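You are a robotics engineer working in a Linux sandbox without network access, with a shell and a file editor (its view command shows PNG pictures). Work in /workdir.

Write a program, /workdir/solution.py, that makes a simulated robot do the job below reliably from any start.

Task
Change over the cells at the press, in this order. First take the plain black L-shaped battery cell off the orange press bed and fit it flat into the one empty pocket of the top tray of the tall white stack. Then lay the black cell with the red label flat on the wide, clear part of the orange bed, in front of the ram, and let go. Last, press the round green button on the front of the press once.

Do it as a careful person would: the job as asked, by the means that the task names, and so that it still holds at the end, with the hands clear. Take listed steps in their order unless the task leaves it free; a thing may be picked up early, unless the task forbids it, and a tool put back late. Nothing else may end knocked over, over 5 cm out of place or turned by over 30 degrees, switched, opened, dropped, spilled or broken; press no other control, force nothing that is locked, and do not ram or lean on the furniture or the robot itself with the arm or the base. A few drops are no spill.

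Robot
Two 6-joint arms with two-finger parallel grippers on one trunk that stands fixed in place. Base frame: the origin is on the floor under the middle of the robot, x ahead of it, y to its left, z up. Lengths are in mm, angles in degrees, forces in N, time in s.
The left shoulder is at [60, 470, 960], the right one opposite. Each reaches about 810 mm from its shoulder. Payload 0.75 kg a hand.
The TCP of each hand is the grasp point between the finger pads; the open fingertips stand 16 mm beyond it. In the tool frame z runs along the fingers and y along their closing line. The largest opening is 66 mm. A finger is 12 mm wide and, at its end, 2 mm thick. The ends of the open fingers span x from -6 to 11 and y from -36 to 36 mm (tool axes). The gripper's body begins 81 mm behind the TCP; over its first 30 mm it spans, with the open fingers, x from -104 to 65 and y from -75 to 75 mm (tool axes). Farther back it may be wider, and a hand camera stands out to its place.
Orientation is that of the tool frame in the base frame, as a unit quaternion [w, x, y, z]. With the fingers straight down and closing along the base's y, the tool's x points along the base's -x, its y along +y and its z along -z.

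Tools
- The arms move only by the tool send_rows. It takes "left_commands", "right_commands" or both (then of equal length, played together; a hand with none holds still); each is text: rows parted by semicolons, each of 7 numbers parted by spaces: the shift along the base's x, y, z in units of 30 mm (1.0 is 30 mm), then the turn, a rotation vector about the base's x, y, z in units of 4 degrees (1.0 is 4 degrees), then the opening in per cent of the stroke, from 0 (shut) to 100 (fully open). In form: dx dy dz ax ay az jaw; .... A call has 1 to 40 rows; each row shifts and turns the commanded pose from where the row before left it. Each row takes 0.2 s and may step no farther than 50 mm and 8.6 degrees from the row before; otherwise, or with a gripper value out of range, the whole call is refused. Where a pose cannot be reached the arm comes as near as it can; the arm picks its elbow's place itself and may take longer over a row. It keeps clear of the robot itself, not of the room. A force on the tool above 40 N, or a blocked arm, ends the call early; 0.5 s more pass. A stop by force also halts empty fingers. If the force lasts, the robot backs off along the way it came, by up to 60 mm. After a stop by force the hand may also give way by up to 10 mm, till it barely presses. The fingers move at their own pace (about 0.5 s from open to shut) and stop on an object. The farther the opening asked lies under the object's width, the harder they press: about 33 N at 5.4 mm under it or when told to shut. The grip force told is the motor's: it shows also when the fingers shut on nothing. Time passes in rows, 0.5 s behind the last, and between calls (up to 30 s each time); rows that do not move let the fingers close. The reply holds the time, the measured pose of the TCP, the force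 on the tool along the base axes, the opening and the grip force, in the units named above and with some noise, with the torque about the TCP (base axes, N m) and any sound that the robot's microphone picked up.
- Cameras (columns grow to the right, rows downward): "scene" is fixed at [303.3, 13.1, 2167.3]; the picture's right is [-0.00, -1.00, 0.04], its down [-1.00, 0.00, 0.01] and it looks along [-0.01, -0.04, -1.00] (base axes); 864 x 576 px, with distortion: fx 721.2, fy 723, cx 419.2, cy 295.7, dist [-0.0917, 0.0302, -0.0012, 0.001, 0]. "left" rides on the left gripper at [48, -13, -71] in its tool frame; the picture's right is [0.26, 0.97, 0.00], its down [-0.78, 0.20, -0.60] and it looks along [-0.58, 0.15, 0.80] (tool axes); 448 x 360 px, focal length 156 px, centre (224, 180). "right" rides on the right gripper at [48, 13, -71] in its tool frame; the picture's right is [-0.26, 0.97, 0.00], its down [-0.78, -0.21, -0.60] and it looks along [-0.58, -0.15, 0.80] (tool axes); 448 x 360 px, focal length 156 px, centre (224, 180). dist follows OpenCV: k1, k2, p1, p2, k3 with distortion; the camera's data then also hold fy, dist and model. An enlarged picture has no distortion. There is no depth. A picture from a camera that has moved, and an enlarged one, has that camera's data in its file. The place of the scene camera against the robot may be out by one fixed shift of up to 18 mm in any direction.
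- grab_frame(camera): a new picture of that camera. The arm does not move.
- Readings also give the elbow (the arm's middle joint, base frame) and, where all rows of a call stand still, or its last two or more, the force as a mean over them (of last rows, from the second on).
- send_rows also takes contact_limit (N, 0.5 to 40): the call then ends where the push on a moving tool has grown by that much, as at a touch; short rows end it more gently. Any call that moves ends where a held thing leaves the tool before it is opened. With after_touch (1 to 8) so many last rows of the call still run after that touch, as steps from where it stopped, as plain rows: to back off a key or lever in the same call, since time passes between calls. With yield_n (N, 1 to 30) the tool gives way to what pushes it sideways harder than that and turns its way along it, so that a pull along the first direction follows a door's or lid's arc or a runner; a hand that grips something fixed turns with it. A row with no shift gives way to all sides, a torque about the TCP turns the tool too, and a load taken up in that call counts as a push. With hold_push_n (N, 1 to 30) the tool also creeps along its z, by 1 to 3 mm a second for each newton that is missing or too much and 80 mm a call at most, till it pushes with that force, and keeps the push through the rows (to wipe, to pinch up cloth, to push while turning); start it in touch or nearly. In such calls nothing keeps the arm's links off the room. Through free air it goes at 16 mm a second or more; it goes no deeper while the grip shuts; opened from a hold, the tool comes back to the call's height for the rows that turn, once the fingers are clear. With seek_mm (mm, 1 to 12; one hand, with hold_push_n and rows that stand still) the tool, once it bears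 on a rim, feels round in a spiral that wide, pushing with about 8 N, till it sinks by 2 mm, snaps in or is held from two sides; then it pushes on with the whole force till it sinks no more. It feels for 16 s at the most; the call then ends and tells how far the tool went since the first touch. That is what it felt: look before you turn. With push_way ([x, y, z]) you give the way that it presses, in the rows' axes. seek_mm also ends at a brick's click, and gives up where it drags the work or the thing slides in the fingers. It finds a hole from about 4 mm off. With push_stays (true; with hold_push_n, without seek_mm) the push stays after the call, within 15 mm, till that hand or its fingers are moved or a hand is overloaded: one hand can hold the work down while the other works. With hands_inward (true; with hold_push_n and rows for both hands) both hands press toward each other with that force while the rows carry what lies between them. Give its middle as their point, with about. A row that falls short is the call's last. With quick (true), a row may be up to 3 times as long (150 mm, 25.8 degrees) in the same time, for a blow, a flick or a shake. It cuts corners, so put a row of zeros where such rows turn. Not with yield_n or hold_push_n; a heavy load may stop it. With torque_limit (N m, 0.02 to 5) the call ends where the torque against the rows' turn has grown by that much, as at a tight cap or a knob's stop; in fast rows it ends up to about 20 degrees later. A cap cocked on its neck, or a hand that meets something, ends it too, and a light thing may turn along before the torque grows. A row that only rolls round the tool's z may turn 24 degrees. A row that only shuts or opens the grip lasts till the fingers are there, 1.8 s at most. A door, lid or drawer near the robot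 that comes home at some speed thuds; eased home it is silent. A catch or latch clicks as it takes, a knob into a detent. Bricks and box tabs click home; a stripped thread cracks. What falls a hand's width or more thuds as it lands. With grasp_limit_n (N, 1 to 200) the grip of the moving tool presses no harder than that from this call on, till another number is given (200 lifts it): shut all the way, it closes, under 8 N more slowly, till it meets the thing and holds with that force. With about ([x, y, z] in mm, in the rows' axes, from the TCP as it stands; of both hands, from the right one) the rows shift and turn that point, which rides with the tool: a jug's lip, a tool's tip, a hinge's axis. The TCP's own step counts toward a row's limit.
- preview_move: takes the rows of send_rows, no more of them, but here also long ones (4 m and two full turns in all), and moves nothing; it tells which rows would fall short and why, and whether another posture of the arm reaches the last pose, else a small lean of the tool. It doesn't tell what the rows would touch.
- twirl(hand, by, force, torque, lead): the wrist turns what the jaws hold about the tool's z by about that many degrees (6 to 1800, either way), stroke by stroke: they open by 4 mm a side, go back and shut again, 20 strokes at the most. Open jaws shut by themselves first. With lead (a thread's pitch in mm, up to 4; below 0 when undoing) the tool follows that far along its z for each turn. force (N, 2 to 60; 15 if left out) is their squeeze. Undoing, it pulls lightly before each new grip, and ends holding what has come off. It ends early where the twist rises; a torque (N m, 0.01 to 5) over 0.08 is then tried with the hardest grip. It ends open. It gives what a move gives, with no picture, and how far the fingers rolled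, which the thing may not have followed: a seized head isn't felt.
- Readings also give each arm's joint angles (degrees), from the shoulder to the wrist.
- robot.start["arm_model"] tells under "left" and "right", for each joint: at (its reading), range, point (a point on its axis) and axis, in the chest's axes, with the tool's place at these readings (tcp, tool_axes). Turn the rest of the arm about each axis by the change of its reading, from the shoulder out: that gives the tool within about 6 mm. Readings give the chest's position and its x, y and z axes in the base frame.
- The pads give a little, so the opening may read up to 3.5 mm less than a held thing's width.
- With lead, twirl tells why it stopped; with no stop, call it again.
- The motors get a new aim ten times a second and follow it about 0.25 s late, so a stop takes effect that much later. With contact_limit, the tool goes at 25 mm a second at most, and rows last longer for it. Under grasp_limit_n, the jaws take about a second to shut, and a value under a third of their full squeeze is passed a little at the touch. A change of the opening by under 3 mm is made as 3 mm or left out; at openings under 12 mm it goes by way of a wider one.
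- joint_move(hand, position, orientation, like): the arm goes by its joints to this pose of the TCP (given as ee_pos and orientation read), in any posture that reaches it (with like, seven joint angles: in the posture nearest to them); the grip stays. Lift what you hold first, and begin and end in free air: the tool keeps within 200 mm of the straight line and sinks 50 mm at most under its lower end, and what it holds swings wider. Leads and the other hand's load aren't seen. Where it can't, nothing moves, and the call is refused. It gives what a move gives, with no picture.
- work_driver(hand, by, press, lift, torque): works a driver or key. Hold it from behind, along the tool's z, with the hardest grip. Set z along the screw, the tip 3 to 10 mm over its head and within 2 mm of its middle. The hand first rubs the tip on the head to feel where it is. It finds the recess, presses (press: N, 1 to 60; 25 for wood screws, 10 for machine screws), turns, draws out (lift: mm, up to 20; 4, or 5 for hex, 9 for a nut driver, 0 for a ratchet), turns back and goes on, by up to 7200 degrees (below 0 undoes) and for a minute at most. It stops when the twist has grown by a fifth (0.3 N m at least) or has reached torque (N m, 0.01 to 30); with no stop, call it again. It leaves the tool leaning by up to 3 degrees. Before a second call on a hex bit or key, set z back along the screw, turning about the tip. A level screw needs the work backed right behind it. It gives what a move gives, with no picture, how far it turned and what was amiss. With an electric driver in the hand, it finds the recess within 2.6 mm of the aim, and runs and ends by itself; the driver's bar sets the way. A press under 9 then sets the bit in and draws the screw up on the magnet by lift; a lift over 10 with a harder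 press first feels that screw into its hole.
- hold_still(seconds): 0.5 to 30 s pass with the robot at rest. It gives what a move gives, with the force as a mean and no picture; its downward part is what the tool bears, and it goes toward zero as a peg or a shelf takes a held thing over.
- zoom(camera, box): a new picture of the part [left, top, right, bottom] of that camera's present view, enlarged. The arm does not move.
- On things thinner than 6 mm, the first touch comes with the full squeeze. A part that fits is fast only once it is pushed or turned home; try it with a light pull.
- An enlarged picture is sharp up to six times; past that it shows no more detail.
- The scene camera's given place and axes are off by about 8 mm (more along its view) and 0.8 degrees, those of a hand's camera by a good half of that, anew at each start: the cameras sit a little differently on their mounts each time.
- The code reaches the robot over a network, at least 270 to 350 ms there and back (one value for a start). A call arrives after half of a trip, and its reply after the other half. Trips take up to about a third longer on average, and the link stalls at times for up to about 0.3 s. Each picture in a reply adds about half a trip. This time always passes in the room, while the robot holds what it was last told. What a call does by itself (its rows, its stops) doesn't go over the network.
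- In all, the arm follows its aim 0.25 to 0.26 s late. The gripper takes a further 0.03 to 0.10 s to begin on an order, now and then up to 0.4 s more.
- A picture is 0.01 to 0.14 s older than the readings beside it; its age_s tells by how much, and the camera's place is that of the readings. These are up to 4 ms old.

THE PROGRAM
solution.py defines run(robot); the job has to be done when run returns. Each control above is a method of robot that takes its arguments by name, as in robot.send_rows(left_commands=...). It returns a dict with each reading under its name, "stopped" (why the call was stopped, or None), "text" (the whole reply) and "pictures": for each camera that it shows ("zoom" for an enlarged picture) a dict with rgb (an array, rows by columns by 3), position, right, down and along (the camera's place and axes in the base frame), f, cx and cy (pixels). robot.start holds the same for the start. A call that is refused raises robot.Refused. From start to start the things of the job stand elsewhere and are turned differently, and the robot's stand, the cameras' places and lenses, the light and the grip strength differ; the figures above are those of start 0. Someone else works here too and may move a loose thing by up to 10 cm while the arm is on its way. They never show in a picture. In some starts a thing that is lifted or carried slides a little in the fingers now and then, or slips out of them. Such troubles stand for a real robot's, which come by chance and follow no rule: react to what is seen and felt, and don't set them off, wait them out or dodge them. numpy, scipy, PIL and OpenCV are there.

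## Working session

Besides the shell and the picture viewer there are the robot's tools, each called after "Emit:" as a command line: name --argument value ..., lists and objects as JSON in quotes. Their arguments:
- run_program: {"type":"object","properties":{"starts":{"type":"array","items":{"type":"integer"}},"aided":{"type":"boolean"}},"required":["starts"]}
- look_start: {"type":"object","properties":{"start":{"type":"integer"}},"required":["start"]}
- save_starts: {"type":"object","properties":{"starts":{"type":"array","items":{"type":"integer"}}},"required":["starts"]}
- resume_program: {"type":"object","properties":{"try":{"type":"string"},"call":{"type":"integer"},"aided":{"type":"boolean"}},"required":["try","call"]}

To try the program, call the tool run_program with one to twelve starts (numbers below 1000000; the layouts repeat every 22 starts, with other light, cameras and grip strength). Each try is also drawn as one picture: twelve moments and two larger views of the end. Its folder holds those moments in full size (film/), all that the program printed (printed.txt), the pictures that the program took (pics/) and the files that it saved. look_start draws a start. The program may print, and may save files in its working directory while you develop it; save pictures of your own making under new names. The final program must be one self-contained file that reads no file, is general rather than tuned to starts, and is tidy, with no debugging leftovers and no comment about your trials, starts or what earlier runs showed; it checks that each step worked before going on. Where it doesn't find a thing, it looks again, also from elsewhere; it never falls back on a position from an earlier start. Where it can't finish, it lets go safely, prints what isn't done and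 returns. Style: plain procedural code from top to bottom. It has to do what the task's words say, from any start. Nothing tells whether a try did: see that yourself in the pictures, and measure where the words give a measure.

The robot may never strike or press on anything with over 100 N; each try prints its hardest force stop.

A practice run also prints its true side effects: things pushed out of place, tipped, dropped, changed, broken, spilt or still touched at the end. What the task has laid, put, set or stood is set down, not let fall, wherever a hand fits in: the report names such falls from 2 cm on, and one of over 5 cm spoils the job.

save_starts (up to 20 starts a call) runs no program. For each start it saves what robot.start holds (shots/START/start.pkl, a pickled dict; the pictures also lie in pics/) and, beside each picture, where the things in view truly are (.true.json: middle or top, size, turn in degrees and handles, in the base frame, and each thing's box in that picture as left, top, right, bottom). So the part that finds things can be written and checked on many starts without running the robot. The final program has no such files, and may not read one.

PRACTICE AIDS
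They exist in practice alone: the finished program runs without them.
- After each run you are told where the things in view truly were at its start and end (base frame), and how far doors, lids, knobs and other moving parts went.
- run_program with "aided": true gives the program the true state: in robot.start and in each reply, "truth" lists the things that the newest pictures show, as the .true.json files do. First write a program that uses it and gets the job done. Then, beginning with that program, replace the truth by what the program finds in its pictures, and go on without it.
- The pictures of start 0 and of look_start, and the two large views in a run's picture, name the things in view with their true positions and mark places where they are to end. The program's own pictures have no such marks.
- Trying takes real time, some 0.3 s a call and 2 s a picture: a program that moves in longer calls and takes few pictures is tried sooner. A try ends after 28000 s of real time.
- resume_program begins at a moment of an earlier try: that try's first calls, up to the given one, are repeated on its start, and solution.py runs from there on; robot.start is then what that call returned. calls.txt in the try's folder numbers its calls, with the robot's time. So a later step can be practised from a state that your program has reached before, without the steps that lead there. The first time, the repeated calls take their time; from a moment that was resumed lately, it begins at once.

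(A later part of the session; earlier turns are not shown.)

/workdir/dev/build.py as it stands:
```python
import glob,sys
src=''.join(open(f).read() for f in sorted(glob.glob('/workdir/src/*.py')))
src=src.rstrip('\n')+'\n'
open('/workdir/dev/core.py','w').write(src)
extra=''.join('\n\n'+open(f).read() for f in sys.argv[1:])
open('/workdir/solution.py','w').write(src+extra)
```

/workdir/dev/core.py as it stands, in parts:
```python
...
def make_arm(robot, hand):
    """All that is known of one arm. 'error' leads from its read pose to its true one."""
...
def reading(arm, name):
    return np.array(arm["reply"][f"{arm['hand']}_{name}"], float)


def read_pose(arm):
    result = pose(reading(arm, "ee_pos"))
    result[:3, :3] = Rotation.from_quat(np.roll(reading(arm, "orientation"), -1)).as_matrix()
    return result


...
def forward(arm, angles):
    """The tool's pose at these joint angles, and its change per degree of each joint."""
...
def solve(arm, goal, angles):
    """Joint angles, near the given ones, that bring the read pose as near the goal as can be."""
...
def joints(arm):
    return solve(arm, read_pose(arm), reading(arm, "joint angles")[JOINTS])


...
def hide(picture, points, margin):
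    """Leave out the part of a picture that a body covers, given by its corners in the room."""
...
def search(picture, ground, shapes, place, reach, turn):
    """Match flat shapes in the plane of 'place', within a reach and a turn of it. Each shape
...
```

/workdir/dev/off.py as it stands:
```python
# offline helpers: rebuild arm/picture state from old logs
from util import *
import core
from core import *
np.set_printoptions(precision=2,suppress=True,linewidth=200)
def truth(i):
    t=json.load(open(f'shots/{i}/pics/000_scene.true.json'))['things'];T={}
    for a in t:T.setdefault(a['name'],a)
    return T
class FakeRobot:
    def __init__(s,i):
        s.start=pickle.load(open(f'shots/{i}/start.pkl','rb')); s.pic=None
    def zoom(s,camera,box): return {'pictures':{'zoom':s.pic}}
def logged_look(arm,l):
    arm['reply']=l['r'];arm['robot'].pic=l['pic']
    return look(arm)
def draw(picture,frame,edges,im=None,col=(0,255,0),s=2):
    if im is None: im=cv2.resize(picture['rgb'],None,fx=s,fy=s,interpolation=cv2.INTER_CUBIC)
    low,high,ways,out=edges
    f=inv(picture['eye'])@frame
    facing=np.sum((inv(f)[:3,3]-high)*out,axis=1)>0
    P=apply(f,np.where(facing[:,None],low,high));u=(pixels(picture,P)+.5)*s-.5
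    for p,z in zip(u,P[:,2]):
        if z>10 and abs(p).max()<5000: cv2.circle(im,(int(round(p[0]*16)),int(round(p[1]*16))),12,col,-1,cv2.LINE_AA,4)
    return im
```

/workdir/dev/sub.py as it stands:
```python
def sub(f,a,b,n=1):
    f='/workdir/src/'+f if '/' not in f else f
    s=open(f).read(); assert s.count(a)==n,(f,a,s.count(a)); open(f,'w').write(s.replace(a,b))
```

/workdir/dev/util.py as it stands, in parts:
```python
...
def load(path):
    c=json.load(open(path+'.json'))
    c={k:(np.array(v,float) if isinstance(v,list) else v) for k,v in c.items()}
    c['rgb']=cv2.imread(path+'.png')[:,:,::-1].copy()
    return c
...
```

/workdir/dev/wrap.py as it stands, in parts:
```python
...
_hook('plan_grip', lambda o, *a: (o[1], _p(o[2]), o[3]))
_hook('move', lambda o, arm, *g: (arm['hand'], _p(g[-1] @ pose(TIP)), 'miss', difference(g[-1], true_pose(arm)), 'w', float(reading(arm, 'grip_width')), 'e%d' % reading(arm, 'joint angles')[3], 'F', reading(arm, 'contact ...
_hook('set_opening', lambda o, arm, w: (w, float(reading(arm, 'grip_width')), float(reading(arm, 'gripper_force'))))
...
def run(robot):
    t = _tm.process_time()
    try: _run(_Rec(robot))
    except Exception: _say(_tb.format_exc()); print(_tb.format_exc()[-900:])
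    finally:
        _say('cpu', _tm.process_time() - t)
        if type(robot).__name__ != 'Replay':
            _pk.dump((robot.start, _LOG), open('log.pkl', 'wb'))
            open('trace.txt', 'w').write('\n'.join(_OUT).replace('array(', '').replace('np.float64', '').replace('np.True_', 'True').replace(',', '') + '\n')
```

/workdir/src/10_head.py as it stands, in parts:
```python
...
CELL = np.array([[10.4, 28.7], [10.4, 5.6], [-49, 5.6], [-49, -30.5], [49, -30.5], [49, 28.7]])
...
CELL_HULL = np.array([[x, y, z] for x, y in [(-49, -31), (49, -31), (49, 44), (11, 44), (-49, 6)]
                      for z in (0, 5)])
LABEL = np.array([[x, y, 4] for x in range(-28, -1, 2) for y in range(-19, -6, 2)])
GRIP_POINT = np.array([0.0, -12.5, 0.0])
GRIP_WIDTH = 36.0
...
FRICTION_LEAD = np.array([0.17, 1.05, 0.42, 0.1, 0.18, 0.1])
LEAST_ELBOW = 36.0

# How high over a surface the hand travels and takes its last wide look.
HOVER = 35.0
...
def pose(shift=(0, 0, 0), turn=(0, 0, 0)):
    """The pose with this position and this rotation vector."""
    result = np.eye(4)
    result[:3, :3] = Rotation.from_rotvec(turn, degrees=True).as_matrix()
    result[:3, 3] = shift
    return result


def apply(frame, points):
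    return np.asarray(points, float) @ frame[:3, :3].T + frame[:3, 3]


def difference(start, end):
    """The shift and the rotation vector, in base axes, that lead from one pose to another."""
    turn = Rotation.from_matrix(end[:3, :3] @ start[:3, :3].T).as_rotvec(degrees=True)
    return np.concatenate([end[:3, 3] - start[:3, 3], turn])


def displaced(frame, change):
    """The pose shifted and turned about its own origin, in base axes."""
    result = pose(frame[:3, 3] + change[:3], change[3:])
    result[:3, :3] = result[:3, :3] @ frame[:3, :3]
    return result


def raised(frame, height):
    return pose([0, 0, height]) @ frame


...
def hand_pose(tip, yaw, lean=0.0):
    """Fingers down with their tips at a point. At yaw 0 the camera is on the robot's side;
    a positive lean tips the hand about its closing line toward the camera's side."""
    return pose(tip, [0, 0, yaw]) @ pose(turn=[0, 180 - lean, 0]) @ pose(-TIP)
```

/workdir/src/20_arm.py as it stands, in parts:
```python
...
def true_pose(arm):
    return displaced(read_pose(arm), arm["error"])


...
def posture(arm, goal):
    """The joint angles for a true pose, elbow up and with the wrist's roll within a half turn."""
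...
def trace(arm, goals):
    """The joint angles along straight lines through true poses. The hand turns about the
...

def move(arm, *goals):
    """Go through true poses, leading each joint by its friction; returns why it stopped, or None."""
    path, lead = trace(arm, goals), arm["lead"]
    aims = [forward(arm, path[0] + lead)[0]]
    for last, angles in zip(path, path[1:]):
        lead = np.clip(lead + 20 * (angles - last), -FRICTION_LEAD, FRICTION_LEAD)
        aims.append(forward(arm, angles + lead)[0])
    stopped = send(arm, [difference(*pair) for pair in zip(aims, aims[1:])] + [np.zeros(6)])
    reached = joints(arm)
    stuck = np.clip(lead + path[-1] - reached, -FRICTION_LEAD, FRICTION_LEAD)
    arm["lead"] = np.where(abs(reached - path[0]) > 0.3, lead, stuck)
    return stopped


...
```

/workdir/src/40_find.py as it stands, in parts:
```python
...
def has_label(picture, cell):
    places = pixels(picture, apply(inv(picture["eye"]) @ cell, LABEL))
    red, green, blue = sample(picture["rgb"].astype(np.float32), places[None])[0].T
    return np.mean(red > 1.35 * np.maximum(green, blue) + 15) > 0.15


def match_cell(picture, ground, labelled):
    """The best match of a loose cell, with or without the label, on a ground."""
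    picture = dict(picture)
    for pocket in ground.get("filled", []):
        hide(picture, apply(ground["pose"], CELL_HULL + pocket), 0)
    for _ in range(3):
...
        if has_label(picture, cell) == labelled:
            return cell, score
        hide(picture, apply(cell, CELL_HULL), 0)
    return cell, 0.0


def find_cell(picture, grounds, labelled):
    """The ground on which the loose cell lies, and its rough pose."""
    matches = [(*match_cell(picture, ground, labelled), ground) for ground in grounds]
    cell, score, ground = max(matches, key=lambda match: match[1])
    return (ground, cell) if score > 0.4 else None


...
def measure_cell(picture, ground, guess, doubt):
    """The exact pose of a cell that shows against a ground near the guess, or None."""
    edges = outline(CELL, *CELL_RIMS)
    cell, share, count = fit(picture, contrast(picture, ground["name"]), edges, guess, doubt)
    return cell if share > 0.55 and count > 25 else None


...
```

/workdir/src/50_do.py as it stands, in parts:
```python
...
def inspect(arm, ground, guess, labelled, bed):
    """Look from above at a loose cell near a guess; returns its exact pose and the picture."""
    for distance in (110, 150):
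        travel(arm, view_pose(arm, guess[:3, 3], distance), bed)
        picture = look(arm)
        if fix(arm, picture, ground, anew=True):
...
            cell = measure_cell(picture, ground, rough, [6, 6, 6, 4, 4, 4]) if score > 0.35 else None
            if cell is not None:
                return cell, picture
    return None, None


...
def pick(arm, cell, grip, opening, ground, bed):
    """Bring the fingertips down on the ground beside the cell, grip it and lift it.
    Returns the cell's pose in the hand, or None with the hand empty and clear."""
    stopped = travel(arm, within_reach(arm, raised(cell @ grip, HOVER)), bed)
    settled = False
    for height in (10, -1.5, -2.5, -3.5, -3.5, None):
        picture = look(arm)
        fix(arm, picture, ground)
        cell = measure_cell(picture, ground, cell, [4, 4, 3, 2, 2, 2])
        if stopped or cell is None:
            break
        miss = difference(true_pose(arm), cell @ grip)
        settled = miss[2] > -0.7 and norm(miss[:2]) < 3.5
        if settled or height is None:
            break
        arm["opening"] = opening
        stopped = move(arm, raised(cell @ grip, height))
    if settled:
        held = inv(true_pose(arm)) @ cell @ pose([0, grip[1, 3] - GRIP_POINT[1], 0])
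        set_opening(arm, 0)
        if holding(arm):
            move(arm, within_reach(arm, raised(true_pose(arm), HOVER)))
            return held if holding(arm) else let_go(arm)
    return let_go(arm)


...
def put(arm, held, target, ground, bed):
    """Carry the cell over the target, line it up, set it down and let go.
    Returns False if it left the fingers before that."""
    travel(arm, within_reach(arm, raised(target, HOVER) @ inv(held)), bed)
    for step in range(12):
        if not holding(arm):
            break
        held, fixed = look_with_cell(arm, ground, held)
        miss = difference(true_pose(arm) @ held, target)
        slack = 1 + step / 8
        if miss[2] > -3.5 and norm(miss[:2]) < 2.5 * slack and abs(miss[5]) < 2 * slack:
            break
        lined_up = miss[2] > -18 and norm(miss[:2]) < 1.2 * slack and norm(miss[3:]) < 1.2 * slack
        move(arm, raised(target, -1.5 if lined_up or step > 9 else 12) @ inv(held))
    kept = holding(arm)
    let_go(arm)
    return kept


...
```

```bash
cd /workdir; cat > dev/t13.py <<'E'
from off import *
import sys
def series(run,hand):
    start,log=pickle.load(open(glob.glob(f'runs/{run}*/log.pkl')[0],'rb'))
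    R=type('R',(),{})();R.start=start;arm=make_arm(R,hand);out=[]
    cmd=read_pose(arm);qc=joints(arm)
    for n,(m,k,r) in enumerate(log):
        if m!='send_rows' or hand+'_commands' not in k:continue
        for row in k[hand+'_commands'].split(';'):
            v=np.array(row.split(),float);cmd=displaced(cmd,np.r_[v[:3]*30,v[3:6]*4]);qc=solve(arm,cmd,qc)
        arm['reply']=r;q=joints(arm);fr,J=forward(arm,q)
        w=np.r_[reading(arm,'contact_force')/1000,np.radians(reading(arm,'moment'))]
        tau=np.degrees(J.T@w)
        out.append((n+1,q,qc-q,tau))
    return out
if __name__=='__main__':
  for n,q,d,tau in series(sys.argv[1],'left')[:42]:print(n,q.round(),d,tau)
E
python3 dev/t13.py 008; python3 - <<'E'
import pickle
s,l=pickle.load(open('/workdir/runs/008_start0/log.pkl','rb'))
print(l[14][2]['text']); print(l[25][2]['text']); print(l[14][2].keys())
E
```

```text
1 [-15. -14. 102.   1.  93. -15.] [ 0.63 -1.19  1.03 -1.   -1.43  0.77] [ 0.31  1.63  0.48  0.15 -0.74  0.04]
5 [29.  4. 83. -0. 89. -0.] [ 0.49 -1.7   1.58 -1.13 -1.31  0.56] [ 0.4  -0.48 -5.15  0.12 -3.32  0.03]
7 [ 37.   7. 114.   1.  44.   7.] [ 0.35  1.29  0.18 -1.38 -0.95  1.64] [ 0.3  -2.47 -2.32  0.01 -0.34 -0.06]
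9 [-14. -12. 100.   4.  93.  -7.] [ 1.09  0.55  0.7  -1.44 -1.11  1.06] [ 0.07  0.97  4.66 -0.08  2.02 -0.  ]
11 [52. 30. 61.  0. 72.  7.] [ 0.38 -2.09  1.49 -1.01 -1.5   0.55] [-0.23 -1.3  -6.53 -0.03 -5.01  0.03]
13 [54. 33. 71. -4. 53. 18.] [ 0.32  0.93 -0.33 -1.2  -0.12  0.93] [ 0.08 -3.3  -3.11 -0.03 -1.01 -0.01]
15 [53. 35. 72. -3. 50. 17.] [ 0.13  1.21 -0.8  -1.02  0.05  0.88] [ 0.65 -3.8  -3.26  0.01 -0.97 -0.06]
17 [53. 35. 73. -2. 49. 17.] [ 0.22  1.7  -1.15 -1.18  0.29  1.32] [ 0.18 -7.83 -5.59 -0.03 -1.27 -0.17]
19 [53. 36. 72. -2. 48. 17.] [ 0.44  1.88 -1.62 -1.41  0.37  1.74] [-0.52 -5.11  0.27  0.    2.3  -0.09]
21 [53. 36. 72. -3. 48. 17.] [ 0.07  2.12 -0.44 -1.33  1.03  1.33] [  0.87 -10.07  -9.83  -0.01  -3.82  -0.1 ]
23 [53. 36. 72. -3. 48. 17.] [-0.    2.37 -0.06 -1.13  1.22  0.81] [ 1.14 -8.94 -7.3   0.01 -2.66 -0.04]
25 [53. 35. 70. -2. 54. 17.] [ 0.08 -0.98 -2.25 -1.01  1.06  0.76] [-0.26  5.32  3.44 -0.04  0.58  0.  ]
26 [53. 35. 70. -2. 54. 17.] [ 0.1  -0.97 -1.69 -0.95  0.59  0.78] [ 0.72  4.12  2.07  0.34 -0.01  0.06]
27 [50. 31. 58.  3. 74.  4.] [ 0.22  0.66 -0.88 -0.81  0.2   0.36] [ 0.59  2.84  6.84 -0.06  4.74  0.01]
29 [54. 33. 70. -4. 54. 18.] [ 0.42  1.3  -0.86 -1.14  0.04  1.01] [-0.32 -3.42 -2.68 -0.08 -0.64  0.02]
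31 [54. 35. 72. -3. 50. 18.] [-0.12  1.39 -1.3  -0.96  0.5   0.61] [ 0.96 -3.47 -3.1   0.11 -1.   -0.04]
33 [53. 35. 72. -2. 49. 17.] [-0.09  1.65 -1.19 -1.22  0.27  1.14] [ 1.05 -5.98 -4.01  0.17 -0.78 -0.11]
35 [54. 35. 72. -3. 49. 17.] [ 0.13  2.16 -1.61 -1.14  0.33  1.65] [ 0.   -3.5   2.75  0.22  3.06 -0.12]
37 [54. 35. 72. -3. 49. 18.] [-0.13  2.61 -1.04 -0.96 -0.13  1.53] [ 0.75 -8.29 -2.27 -0.06  1.39 -0.27]
39 [54. 36. 72. -3. 49. 18.] [-0.17  3.   -0.79 -0.84 -0.5   0.41] [ 1.26 -8.52 -0.5  -0.12  2.85  0.06]
41 [53. 36. 68. -2. 54. 18.] [ 0.01 -1.41 -0.87 -0.98  0.22  0.46] [ 0.55  4.14  3.36  0.13  0.97 -0.03]
42 [53. 36. 68. -2. 54. 18.] [ 0.02 -1.4  -0.57 -1.1  -0.02  0.52] [-0.03  2.61  0.98  0.08 -0.01  0.04]
43 [50. 31. 59.  4. 74.  4.] [ 0.24  0.55 -0.54 -1.14  0.04  0.57] [ 0.53  1.82  5.16 -0.05  3.71 -0.01]
45 [54. 39. 59. -2. 66. 16.] [ 0.25  1.03 -0.82 -1.06  0.35  0.59] [-0.23 -3.56 -3.29 -0.04 -1.17  0.06]
47 [54. 40. 61. -1. 63. 16.] [-0.12  1.02 -0.98 -0.88  0.53  0.34] [ 0.71 -3.58 -2.96  0.12 -0.87  0.  ]
49 [54. 41. 61. -0. 62. 15.] [-0.1   1.24 -1.55 -1.09 -0.    1.04] [ 0.55 -0.95  2.68  0.18  2.96 -0.05]
51 [54. 41. 61. -1. 61. 16.] [-0.2   1.75 -0.96 -0.87  0.51  0.53] [ 0.18 -9.6  -9.09 -0.32 -3.52 -0.03]
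53 [53. 41. 61. -0. 62. 15.] [-0.28  2.16 -1.6  -0.86  0.57  0.67] [ 1.1  -6.71 -3.84  0.05 -0.27  0.01]
55 [54. 41. 61. -0. 61. 16.] [-0.12  2.59 -0.63 -1.06  0.1   1.01] [  0.91 -12.1  -10.06   0.13  -3.32  -0.09]
57 [53. 41. 57. -0. 67. 16.] [ 0.07 -0.9  -1.55 -0.9   0.42  0.73] [ 0.79  4.52  3.89  0.23  1.34 -0.03]
58 [53. 41. 57. -0. 67. 16.] [ 0.06 -0.95 -1.32 -0.86  0.23  0.46] [ 0.04  4.32  3.11 -0.03  0.72 -0.02]
59 [50. 32. 58.  3. 75.  5.] [-0.07 -2.06  0.53 -0.55 -0.55 -0.09] [-0.37 -1.4  -6.73 -0.1  -5.39 -0.02]
61 [53. 38. 59. -1. 65. 15.] [ 0.32  0.94 -1.05 -1.19  0.66  1.01] [ 0.57 -3.   -2.64  0.1  -0.82 -0.01]
63 [53. 41. 60. -1. 64. 15.] [ 0.33  0.77 -0.71 -0.9   0.33  1.09] [ 0.74 -2.45 -1.29  0.07  0.08 -0.05]
65 [53. 41. 61. -1. 62. 16.] [ 0.82  1.03 -0.58 -0.81  0.01  1.18] [-0.15 -8.77 -7.26  0.04 -2.32 -0.09]
67 [53. 41. 61. -1. 61. 15.] [ 0.86  1.42 -0.47 -0.45 -0.33  1.04] [-1.52 -9.48 -6.83 -0.26 -1.6  -0.18]
69 [53. 41. 62. -1. 61. 15.] [ 0.89  1.92 -0.39 -0.22 -0.59  1.66] [ -1.7  -11.35  -7.49  -0.5   -1.35  -0.27]
71 [53. 41. 61. -0. 61. 17.] [ 1.03  2.41 -1.15 -0.56 -0.35  0.51] [-1.86 -9.48 -4.67 -0.77  0.34  0.19]
73 [54. 41. 58.  0. 65. 17.] [ 0.38 -1.19 -2.24 -0.89  0.92  0.46] [-0.64  4.41  3.05 -0.26  0.65  0.01]
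74 [54. 40. 58.  0. 65. 16.] [ 0.38 -1.03 -2.2  -1.08  0.95  0.87] [-0.12  2.93  1.09 -0.06 -0.34  0.01]
75 [50. 32. 57.  3. 75.  5.] [ 0.16 -1.87  0.18 -0.96 -0.28  0.36] [-0.11 -1.49 -6.72 -0.05 -5.35 -0.05]
77 [53. 33. 70. -4. 54. 16.] [ 0.36  0.84 -0.14 -1.42 -0.31  1.32] [-0.87 -3.83 -3.39 -0.26 -1.05  0.03]
clock: 40.3
left_ee_pos: [418.0, 6.1, 903.7]
left_orientation: [0.179, 0.314, 0.927, -0.097]
left_contact_force: [1.8, -4.1, 6.7]
left_moment: [0.34, 0.16, -0.02]
left_grip_width: 48.0
left_gripper_force: 0.0
left_joint angles: [53.1, 34.6, 0.0, 72.2, -3.1, 49.9, 17.2]
left_elbow: [191.0, 295.2, 1173.1]
right_ee_pos: [331.7, -540.0, 1079.5]
right_orientation: [0.002, 0.001, 1.0, 0.008]
right_contact_force: [4.4, -1.2, -0.7]
right_moment: [0.0, 0.04, 0.01]
right_grip_width: 65.9
right_gripper_force: 0.1
right_joint angles: [-15.1, -14.8, 0.0, 102.1, 0.9, 92.8, -15.1]
right_elbow: [42.1, -464.9, 1265.1]
left joints allow a turn about the tool's z of: [190.0, -150.0]
chest position: [-0.0, 0.1, 960.1]
chest axes: [[1.0, 0.0, 0.0], [0.0, 1.0, 0.0], [0.0, 0.0, 1.0]]
clock: 50.4
left_ee_pos: [416.3, 8.8, 912.5]
left_orientation: [0.164, 0.313, 0.931, -0.091]
left_contact_force: [0.1, -2.2, -7.6]
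left_mean force: [-1.71, 1.54, -7.97]
left_moment: [-0.23, -0.06, 0.02]
left_grip_width: 65.9
left_gripper_force: 0.0
left_joint angles: [53.0, 34.5, 0.0, 70.0, -2.4, 54.0, 16.8]
left_elbow: [191.8, 295.0, 1172.9]
right_ee_pos: [331.4, -540.0, 1079.8]
right_orientation: [0.003, 0.001, 1.0, 0.008]
right_contact_force: [3.0, -0.4, -0.2]
right_mean force: [3.04, -0.91, 0.16]
right_moment: [0.02, 0.04, 0.03]
right_grip_width: 65.9
right_gripper_force: 0.1
right_joint angles: [-15.1, -14.9, 0.0, 102.1, 0.9, 92.8, -15.1]
right_elbow: [41.0, -465.2, 1265.0]
left joints allow a turn about the tool's z of: [190.0, -150.0]
chest position: [-0.0, 0.1, 960.1]
chest axes: [[1.0, 0.0, 0.0], [0.0, 1.0, 0.0], [0.0, 0.0, 1.0]]
dict_keys(['stopped', 'text', 'clock', 'left_ee_pos', 'left_orientation', 'left_contact_force', 'left_moment', 'left_grip_width', 'left_gripper_force', 'left_joint angles', 'left_elbow', 'right_ee_pos', 'right_orientation', 'right_contact_force', 'right_moment', 'right_grip_width', 'right_gripper_force', 'right_joint angles', 'right_elbow', "left joints allow a turn about the tool's z of", 'chest position', 'chest axes', 'truth', 'pictures'])
```

```bash
cd /workdir; cat > dev/t14.py <<'E'
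from off import *
import sys
def series(run,hand):
    start,log=pickle.load(open(glob.glob(f'runs/{run}*/log.pkl')[0],'rb'))
    R=type('R',(),{})();R.start=start;arm=make_arm(R,hand);out=[]
    cmd=read_pose(arm)
    for n,(m,k,r) in enumerate(log):
        if m!='send_rows' or hand+'_commands' not in k:continue
        for row in k[hand+'_commands'].split(';'):
            v=np.array(row.split(),float);cmd=displaced(cmd,np.r_[v[:3]*30,v[3:6]*4])
        arm['reply']=r;q=joints(arm);fr,J=forward(arm,q)
        wrist=fr@inv(arm['home'])@np.r_[arm['pivots'][4],1];Jw=forward(arm,q)[1].copy()
        Jw[:3]+=np.radians(np.cross(J[3:].T,wrist[:3]-fr[:3,3])).T
        tau=np.degrees(Jw[:3].T@reading(arm,'contact_force')/1000)[:3]
        tau=np.r_[tau,(J[3:].T@reading(arm,'moment'))[3:]]
        out.append((n+1,q,cmd,fr,J,tau,wrist[:3]))
    return arm,out
if __name__=='__main__':
  arm,S=series(sys.argv[1],sys.argv[2])
  def D(x):
    o=[]
    for n,q,cmd,fr,J,tau,w in S:
        c=cmd.copy();c[:3,3]+=x[:3];c[:3,:3]=cmd[:3,:3]@pose(turn=x[3:6])[:3,:3]
        o.append(np.linalg.solve(J,difference(fr,c)))
    return np.array(o)
  T=np.array([s[5] for s in S])
  def res(x):return np.r_[(D(x)-T*x[6:12]-x[12:18]).ravel(),x[12:18]*.1]
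  r=least_squares(res,np.zeros(18),loss='soft_l1',f_scale=.2);x=r.x;print(x[:6],x[6:12],x[12:])
  d=D(x);e=d-T*x[6:12]-x[12:];print(e.std(0),d.std(0))
  for s,a,b in list(zip(S,d,e))[:30]:print(s[0],a,s[5]*x[6:12]+x[12:])
E
python3 dev/t14.py 008 left
```

```text
[-2.22 -0.66 10.23  1.01 -0.69  0.41] [-0.36 -0.29 -0.1  -0.31 -0.61 -2.31] [ 0.18 -1.5  -0.27 -0.02  0.05 -0.18]
[0.16 0.48 0.49 0.23 0.35 0.28] [0.29 1.42 0.59 0.23 0.42 0.35]
1 [-0.18 -1.8  -0.34  0.16  0.16 -0.4 ] [ 0.05 -2.19 -0.4   0.    0.01 -0.28]
5 [ 0.2  -2.38  0.54 -0.09 -0.28 -0.2 ] [ 0.03 -2.32 -0.08  0.01 -0.15 -0.25]
7 [ 0.14 -0.33  0.3   0.02 -0.27  0.01] [ 0.1  -0.89 -0.07  0.01 -0.16 -0.04]
9 [ 0.38 -0.19 -0.5  -0.36  0.29  0.08] [ 0.21 -1.2  -0.55 -0.05  0.25 -0.17]
11 [ 0.26 -3.08  1.35 -0.   -1.18 -0.32] [ 0.25 -2.57 -0.11 -0.04 -0.17 -0.25]
13 [ 0.25 -0.36  0.11 -0.19 -0.25 -0.21] [ 0.18 -0.84 -0.06 -0.04 -0.17 -0.17]
15 [ 0.06 -0.15 -0.2   0.03 -0.16 -0.31] [-0.01 -0.68 -0.03 -0.   -0.17 -0.03]
17 [ 0.16  0.31 -0.48 -0.11  0.04  0.11] [ 0.21  0.4   0.18 -0.05 -0.29  0.2 ]
19 [ 0.38  0.49 -0.92 -0.35  0.09  0.54] [ 0.38  0.64 -0.06 -0.09 -0.39  0.04]
21 [ 0.    0.67  0.33 -0.29  0.75  0.14] [-0.03  0.31  0.35 -0.01 -0.18  0.05]
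23 [-0.07  0.86  0.77 -0.06  0.93 -0.39] [-0.17  0.31  0.21  0.03  0.19 -0.1 ]
25 [ 0.02 -2.45 -1.52 -0.03  0.84 -0.3 ] [ 0.26 -2.87 -0.57 -0.01  0.25 -0.19]
26 [ 0.03 -2.39 -1.03  0.03  0.39 -0.3 ] [-0.05 -2.69 -0.49 -0.05  0.19 -0.32]
27 [ 0.09 -0.21 -1.18  0.2   0.61 -0.4 ] [ 0.06 -0.96 -0.49  0.01  0.26 -0.2 ]
29 [ 0.36  0.02 -0.42 -0.15 -0.11 -0.11] [ 0.29 -0.7  -0.06 -0.05 -0.16 -0.22]
31 [-0.18  0.03 -0.68  0.08  0.27 -0.56] [-0.11 -0.79 -0.05  0.   -0.14 -0.09]
33 [-0.15  0.26 -0.51 -0.17  0.01 -0.05] [-0.11  0.    0.06 -0.02 -0.21  0.07]
35 [ 0.07  0.76 -0.9  -0.1   0.04  0.46] [ 0.23  0.39 -0.24 -0.11  0.2   0.11]
37 [-0.18  1.16 -0.24  0.07 -0.46  0.36] [-0.    1.29  0.11  0.01 -0.33  0.44]
39 [-0.23  1.52  0.07  0.21 -0.86 -0.79] [-0.37  1.78  0.07  0.13 -0.4  -0.31]
41 [-0.04 -2.83 -0.17 -0.02 -0.04 -0.59] [ 0.01 -2.42 -0.52 -0.    0.23 -0.1 ]
42 [-0.04 -2.79  0.09 -0.15 -0.27 -0.53] [ 0.19 -2.26 -0.38 -0.05 -0.11 -0.26]
43 [ 0.11 -0.33 -0.83 -0.12  0.46 -0.19] [ 0.07 -0.96 -0.42  0.01  0.2  -0.16]
45 [ 0.2  -0.29 -0.28 -0.2   0.17 -0.26] [ 0.25 -0.81 -0.05 -0.05 -0.17 -0.31]
47 [-0.18 -0.4  -0.23  0.02  0.25 -0.55] [-0.06 -0.72 -0.06  0.   -0.16 -0.18]
49 [-0.17 -0.2  -0.76 -0.19 -0.31  0.13] [ 0.01 -0.37 -0.24 -0.03 -0.21 -0.07]
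51 [-0.26  0.29 -0.12  0.02  0.17 -0.38] [ 0.1   0.25  0.31  0.09 -0.32 -0.11]
53 [-0.34  0.7  -0.74  0.05  0.24 -0.24] [-0.21  0.36  0.1   0.07 -0.23 -0.2 ]
55 [-0.18  1.06  0.34 -0.15 -0.29  0.09] [-0.09  1.03  0.43  0.   -0.33  0.03]
57 [ 0.01 -2.35 -0.76 -0.04  0.14 -0.08] [-0.07 -2.42 -0.54 -0.02  0.24 -0.11]
```

```bash
cd /workdir; python3 - <<'E'
import sys; sys.path.insert(0,'dev')
from sub import sub
sub('20_arm.py','''def move(arm, *goals):
    """Go through true poses, leading each joint by its friction; returns why it stopped, or None."""
    path, lead = trace(arm, goals), arm["lead"]
''','''def move(arm, *goals, touch=False):
    """Go through true poses, leading each joint by its friction; returns why it stopped, or None.
    With 'touch' the last pose may lie behind a surface, on which the hand then rests."""
    path, lead = trace(arm, goals), arm["lead"]
    path[-1:] = [path[-2] + part * (path[-1] - path[-2]) for part in EASING]
''')
sub('20_arm.py','''+ [np.zeros(6)])
    reached = joints(arm)
    stuck = np.clip(lead + path[-1] - reached, -FRICTION_LEAD, FRICTION_LEAD)
    arm["lead"] = np.where(abs(reached - path[0]) > 0.3, lead, stuck)
''','''+ [np.zeros(6)] * 2)
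    reached = joints(arm)
    arm["lead"] = lead + path[-1] - reached
    if stopped or not touch:
        stuck = np.clip(arm["lead"], -FRICTION_LEAD, FRICTION_LEAD)
        arm["lead"] = np.where(abs(reached - path[0]) > 0.3, lead, stuck)
''')
sub('10_head.py','LEAST_ELBOW = 36.0\n','LEAST_ELBOW = 36.0\nEASING = (0.45, 0.75, 0.92, 1.0)\n')
E
cat > dev/x1.py <<'E'
def run(robot):
    global EASING
    import pickle
    np.set_printoptions(precision=1, suppress=True, linewidth=200)
    arm = make_arm(robot, 'left'); rng = np.random.default_rng(1); out = []
    base = hand_pose([417, 210, 950], -90, 15)
    move(arm, raised(base, 80), base)
    for name, ease in (('plain', (1.0,)), ('eased', (0.45, 0.75, 0.92, 1.0)), ('slow', (.2, .4, .6, .75, .87, .95, 1.0))):
        EASING = ease
        for k in range(5):
            for tag, d in (('up', [0, 0, 35]), ('d23', [*rng.normal(0, 2, 2), 12]), ('side', [*rng.normal(0, 2, 2), 12]), ('d12', None)):
                g = pose(d) @ base if d else raised(true_pose(arm), -12)
                move(arm, g); row = [difference(g, true_pose(arm))]; qs = [joints(arm) - posture(arm, g)]; fs = [reading(arm, 'contact_force')]
                for s in (0.5, 1.5) if k < 2 else ():
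                    arm['reply'] = robot.hold_still(seconds=s); row.append(difference(g, true_pose(arm))); qs.append(joints(arm) - posture(arm, g))
                out.append((name, tag, row, qs, arm['lead'].copy(), fs))
    pickle.dump(out, open('log.pkl', 'wb'))
E
python3 dev/build.py dev/x1.py
```

```text
(no output)
```

Emit:
run_program --starts '[3]' --aided true

```text
start 3: the program ran to its end; ended at 218 s after 109 calls; force stops 0; side effects: none; picture: runs/009_start3/film.png
truly, at the start (base frame, mm): battery cell middle [422.0, 44.0, 877.0], turned -15.0 degrees; top tray middle right pocket top [429.0, 251.0, 860.0], turned -89.0 degrees; red-flagged battery cell middle [390.0, -290.0, 762.0], turned -90.0 degrees; orange press bed top [425.0, 48.0, 875.0], turned -90.0 degrees; green press button middle [368.0, -60.0, 836.0], slid to -0.0 (shut 0.0, open 3.0); cell tabs middle [461.0, 72.0, 878.0], turned to 18.0 degrees (shut 0.0, open 20.0); cell tabs middle [368.0, 219.0, 863.0], turned to 12.7 degrees (shut 0.0, open 20.0); battery cell middle [330.0, 249.0, 862.0], turned -89.0 degrees; press ram middle [529.0, 0.0, 931.0], slid to 0.0 (shut 0.0, open 10.0); press power switch middle [348.0, -70.0, 789.0], turned to 22.0 degrees (shut -22.0, open 22.0); battery cell middle [527.0, 253.0, 862.0], turned -89.0 degrees; cell tray middle [426.0, 313.0, 861.0], turned -89.0 degrees; cell tray middle [426.0, 313.0, 852.0], turned -89.0 degrees; cell tabs middle [364.0, 343.0, 863.0], turned to 17.4 degrees (shut 0.0, open 20.0); cell tray middle [426.0, 313.0, 842.0], turned -89.0 degrees; cell tabs middle [565.0, 224.0, 863.0], turned to 16.5 degrees (shut 0.0, open 20.0)
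truly, at the end (base frame, mm): battery cell middle [422.0, 44.0, 877.0], turned -15.0 degrees; red-flagged battery cell middle [390.0, -290.0, 762.0], turned -90.0 degrees; orange press bed top [425.0, 48.0, 875.0], turned -90.0 degrees; green press button middle [368.0, -60.0, 836.0], slid to -0.0 (shut 0.0, open 3.0); cell tabs middle [368.0, 219.0, 863.0], turned to 12.7 degrees (shut 0.0, open 20.0); battery cell middle [330.0, 249.0, 862.0], turned -89.0 degrees; cell tray middle [426.0, 313.0, 861.0], turned -89.0 degrees; battery cell middle [527.0, 253.0, 862.0], turned -89.0 degrees; cell tray middle [426.0, 313.0, 852.0], turned -89.0 degrees; cell tray middle [426.0, 313.0, 842.0], turned -89.0 degrees; cell tabs middle [461.0, 72.0, 878.0], turned to 18.0 degrees (shut 0.0, open 20.0); cell tray middle [426.0, 313.0, 833.0], turned -89.0 degrees; cell tabs middle [364.0, 343.0, 863.0], turned to 17.4 degrees (shut 0.0, open 20.0); cell tray middle [426.0, 313.0, 823.0], turned -89.0 degrees; cell tabs middle [565.0, 224.0, 863.0], turned to 16.5 degrees (shut 0.0, open 20.0); cell tray middle [426.0, 313.0, 814.0], turned -89.0 degrees
truly, parts that move: green press button slides from 0 (shut) to 3 (open) mm: -0 at the start, -0 to -0 on the way, -0 at the end; cell tabs turns from 0 (shut) to 20 (open) degrees: 18 at the start, 18 to 18 on the way, 18 at the end; cell tabs turns from 0 (shut) to 20 (open) degrees: 12.7 at the start, 12.7 to 12.7 on the way, 12.7 at the end; press ram slides from 0 (shut) to 10 (open) mm: 0 at the start, 0 to 0 on the way, 0 at the end; press power switch turns from -22 (shut) to 22 (open) degrees: 22 at the start, 22 to 22 on the way, 22 at the end; cell tabs turns from 0 (shut) to 20 (open) degrees: 17.4 at the start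, 17.4 to 17.4 on the way, 17.4 at the end; cell tabs turns from 0 (shut) to 20 (open) degrees: 16.5 at the start, 16.5 to 16.5 on the way, 16.5 at the end; cell tabs turns from 0 (shut) to 20 (open) degrees: 17.4 at the start, 17.4 to 17.4 on the way, 17.4 at the end
```

```bash
cd /workdir; python3 - <<'E'
import pickle,numpy as np
np.set_printoptions(precision=1,suppress=True,linewidth=200)
o=pickle.load(open('runs/009_start3/log.pkl','rb'))
for name in('plain','eased','slow'):
  for tag in('up','d23','side','d12'):
    R=[r for r in o if r[0]==name and r[1]==tag]
    m=np.array([r[2][0][:3] for r in R]);q=np.array([r[3][0] for r in R])
    c=np.array([[r[2][1][:3]-r[2][0][:3],r[2][2][:3]-r[2][1][:3]] for r in R if len(r[2])>1])
    print(name,tag,'mean',m.mean(0),'sd',m.std(0),'creep',abs(c).max(0)[0],abs(c).max(0)[1],'q',np.array2string(q.mean(0),precision=2),np.array2string(q.std(0),precision=2))
E
```

```text
plain up mean [ 0.4 -0.3 -0.3] sd [0.8 1.2 1.4] creep [0.4 0.1 0.9] [0.8 0.4 1.2] q [ 0.    0.14 -0.15 -0.    0.07 -0.07] [0.12 0.25 0.32 0.07 0.13 0.14]
plain d23 mean [-0.5  0.  -0.3] sd [0.8 0.7 1.3] creep [0.2 0.3 0.5] [0.5 0.4 0.7] q [ 0.09 -0.19  0.33 -0.12 -0.34  0.27] [0.08 0.09 0.36 0.16 0.23 0.2 ]
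plain side mean [-0.8 -0.5 -0.1] sd [0.7 0.9 0.9] creep [0.2 0.2 0.3] [0.3 0.5 0.5] q [ 0.05  0.1  -0.12  0.12  0.3  -0.13] [0.07 0.11 0.18 0.24 0.15 0.25]
plain d12 mean [ 0.4 -0.   0.6] sd [0.7 0.9 1.4] creep [0.2 0.1 0.5] [0.3 0.1 0.8] q [-0.04 -0.05 -0.04  0.06 -0.05 -0.13] [0.13 0.11 0.26 0.29 0.19 0.16]
eased up mean [ 1.3 -0.6 -0. ] sd [0.6 0.8 0.7] creep [0.4 0.4 0.7] [0.4 0.3 1.2] q [ 0.01  0.32 -0.46 -0.07  0.2   0.05] [0.09 0.08 0.24 0.1  0.14 0.32]
eased d23 mean [-1.3 -0.1  0.4] sd [0.7 0.7 1.3] creep [0.3 0.1 0.5] [0.5 0.2 0.8] q [ 0.05 -0.21  0.22  0.11 -0.02 -0.02] [0.14 0.13 0.35 0.2  0.31 0.23]
eased side mean [ 0.1  0.5 -1. ] sd [1.  0.5 0.9] creep [0.3 0.1 0.2] [0.5 0.1 0.3] q [-0.02  0.09  0.04 -0.09  0.   -0.08] [0.07 0.18 0.34 0.24 0.19 0.3 ]
eased d12 mean [-0.4 -0.   0.5] sd [0.7 0.6 0.5] creep [0.2 0.2 0.5] [0.4 0.4 0.5] q [ 0.01 -0.13  0.1   0.05 -0.05  0.  ] [0.11 0.12 0.15 0.27 0.23 0.28]
slow up mean [ 1.3 -1.4 -0.3] sd [0.5 0.3 1.3] creep [0.3 0.3 0.7] [0.2 0.3 1.3] q [ 0.08  0.36 -0.45 -0.01  0.07 -0.06] [0.11 0.1  0.17 0.17 0.11 0.13]
slow d23 mean [-1.1  0.4 -0.5] sd [0.6 0.4 1.9] creep [0.2 0.1 0.4] [0.4 0.2 0.6] q [-0.07 -0.2   0.41  0.25 -0.21 -0.11] [0.09 0.08 0.26 0.22 0.25 0.22]
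slow side mean [ 0.   0.2 -0.1] sd [0.5 0.2 0.8] creep [0.5 0.2 0.3] [0.6 0.3 0.3] q [-0.02  0.07 -0.08 -0.02  0.15 -0.06] [0.06 0.08 0.27 0.18 0.31 0.13]
slow d12 mean [-0.7 -0.2  0.9] sd [0.5 0.8 0.5] creep [0.2 0.1 0.5] [0.4 0.3 0.8] q [ 0.15 -0.2   0.11 -0.18 -0.04  0.3 ] [0.12 0.12 0.23 0.07 0.29 0.2 ]
```

```bash
cd /workdir; python3 - <<'E'
import sys; sys.path.insert(0,'dev')
from sub import sub
sub('10_head.py','GRIP_POINT = np.array([0.0, -12.5, 0.0])','GRIP_POINT = np.array([0.0, -12.5, 1.5])')
sub('50_do.py','for height in (10, -1.5, -2.5, -3.5, -3.5, None):','for step, height in enumerate((10, -2, -4, -6, None)):')
sub('50_do.py','settled = miss[2] > -0.7 and norm(miss[:2]) < 3.5','settled = miss[2] > -0.4 * step and norm(miss[:2]) < 4')
sub('50_do.py','stopped = move(arm, raised(cell @ grip, height))','stopped = move(arm, raised(cell @ grip, height), touch=height < 0)')
sub('50_do.py','''        move(arm, raised(target, -1.5 if lined_up or step > 9 else 12) @ inv(held))''','''        down = lined_up or step > 9
        move(arm, raised(target, -1.5 if down else 12) @ inv(held), touch=down)''')
sub('50_do.py','''            rough, score = match_cell(picture, ground, labelled)
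            cell = measure_cell(picture, ground, rough, [6, 6, 6, 4, 4, 4]) if score > 0.35 else None
''','''            cell, _ = match_cell(picture, ground, labelled)
''')
sub('40_find.py','''    for _ in range(3):
        cell, score = search(picture, ground["name"], [(CELL, -1, 1)], ground["pose"], ground["reach"], 180)
        if has_label(picture, cell) == labelled:
            return cell, score
        hide(picture, apply(cell, CELL_HULL), 0)
    return cell, 0.0
''','''    for _ in range(4):
        rough, score = search(picture, ground["name"], [(CELL, -1, 1)], ground["pose"], ground["reach"], 180)
        if score < 0.35:
            break
        cell = measure_cell(picture, ground, rough, [6, 6, 6, 4, 4, 4])
        if cell is not None and has_label(picture, cell) == labelled:
            return cell, score
        hide(picture, apply(rough, CELL_HULL), 0)
    return None, 0.0
''')
sub('40_find.py','return (ground, cell) if score > 0.4 else None','return None if cell is None else (ground, cell)')
sub('40_find.py','share > 0.55 and count > 25','share > 0.65 and count > 25')
sub('/workdir/dev/wrap.py',"lambda o, arm, *g: (arm['hand'],","lambda o, arm, *g, touch=False: (arm['hand'][0] + 'T' * touch,")
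sub('/workdir/dev/wrap.py',""".replace(',', '')""",""".replace(',', '').replace("'", '').replace('(', '').replace(')', '').replace('   ', ' ').replace('  ', ' ')""")
E
python3 dev/build.py dev/wrap.py
```

```text
(no output)
```

Emit:
run_program --starts '[0]' --aided true

```text
start 0: the program ran to its end; ended at 264 s after 117 calls; force stops 4, the hardest at 54 N; side effects: cell spare tipped; cell spare is still touched; cell spare tabs is still touched; cell spare was dropped, not set down; picture: runs/010_start0/film.png
truly, at the start (base frame, mm): battery cell middle [430.0, 11.0, 877.0], turned -44.0 degrees; top tray middle right pocket top [429.0, 201.0, 860.0], turned -89.0 degrees; red-flagged battery cell middle [390.0, -340.0, 762.0], turned -90.0 degrees; orange press bed top [425.0, -2.0, 875.0], turned -90.0 degrees; green press button middle [368.0, -110.0, 836.0], slid to -0.0 (shut 0.0, open 3.0); cell tabs middle [368.0, 169.0, 863.0], turned to 12.7 degrees (shut 0.0, open 20.0); battery cell middle [330.0, 199.0, 862.0], turned -89.0 degrees; cell tabs middle [478.0, 16.0, 878.0], turned to 18.0 degrees (shut 0.0, open 20.0); press ram middle [529.0, -50.0, 931.0], slid to 0.0 (shut 0.0, open 10.0); cell tray middle [426.0, 263.0, 861.0], turned -89.0 degrees; cell tabs middle [364.0, 293.0, 863.0], turned to 17.4 degrees (shut 0.0, open 20.0); cell tray middle [426.0, 263.0, 852.0], turned -89.0 degrees; battery cell middle [528.0, 203.0, 862.0], turned -89.0 degrees; cell tray middle [426.0, 263.0, 842.0], turned -89.0 degrees; cell tray middle [426.0, 263.0, 833.0], turned -89.0 degrees; battery cell middle [327.0, 322.0, 862.0], turned -89.0 degrees
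truly, at the end (base frame, mm): battery cell middle [430.0, 199.0, 862.0], turned -88.0 degrees; top tray middle right pocket top [432.0, 200.0, 860.0], turned -88.0 degrees; orange press bed top [425.0, -2.0, 875.0], turned -90.0 degrees; green press button middle [368.0, -110.0, 836.0], slid to -0.0 (shut 0.0, open 3.0); battery cell middle [328.0, 322.0, 862.0], turned -88.0 degrees; battery cell middle [427.0, 324.0, 862.0], turned -88.0 degrees; cell tabs middle [366.0, 292.0, 863.0], turned to 17.4 degrees (shut 0.0, open 20.0); cell tabs middle [465.0, 295.0, 863.0], turned to 17.4 degrees (shut 0.0, open 20.0); digital caliper middle [393.0, -440.0, 763.0], turned -167.0 degrees; battery cell middle [526.0, 327.0, 862.0], turned -89.0 degrees; cell tray middle [429.0, 262.0, 861.0], turned -88.0 degrees; caliper thumb wheel middle [439.0, -434.0, 766.0], turned to 38.2 degrees (shut 0.0, open 360.0); cell tray middle [427.0, 262.0, 852.0], turned -88.0 degrees; cell tray middle [426.0, 263.0, 842.0], turned -89.0 degrees; caliper slider middle [483.0, -436.0, 769.0], slid to 4.0 (shut 0.0, open 190.0); cell tray middle [426.0, 262.0, 833.0], turned -89.0 degrees
truly, parts that move: green press button slides from 0 (shut) to 3 (open) mm: -0 at the start, -0 to -0 on the way, -0 at the end; cell tabs turns from 0 (shut) to 20 (open) degrees: 12.7 at the start, 12.7 to 12.7 on the way, 12.7 at the end; cell tabs turns from 0 (shut) to 20 (open) degrees: 18 at the start, 18 to 18 on the way, 18 at the end; press ram slides from 0 (shut) to 10 (open) mm: 0 at the start, 0 to 0 on the way, 0 at the end; cell tabs turns from 0 (shut) to 20 (open) degrees: 17.4 at the start, 17.4 to 17.4 on the way, 17.4 at the end; cell tabs turns from 0 (shut) to 20 (open) degrees: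 17.4 at the start, 17.4 to 17.4 on the way, 17.4 at the end; press power switch turns from -22 (shut) to 22 (open) degrees: 22 at the start, 22 to 22 on the way, 22 at the end; caliper thumb wheel turns from 0 (shut) to 360 (open) degrees: 38.2 at the start, 38.2 to 38.2 on the way, 38.2 at the end
Not done: the red-label cell does not lie on the bed, the button is not pressed.
```

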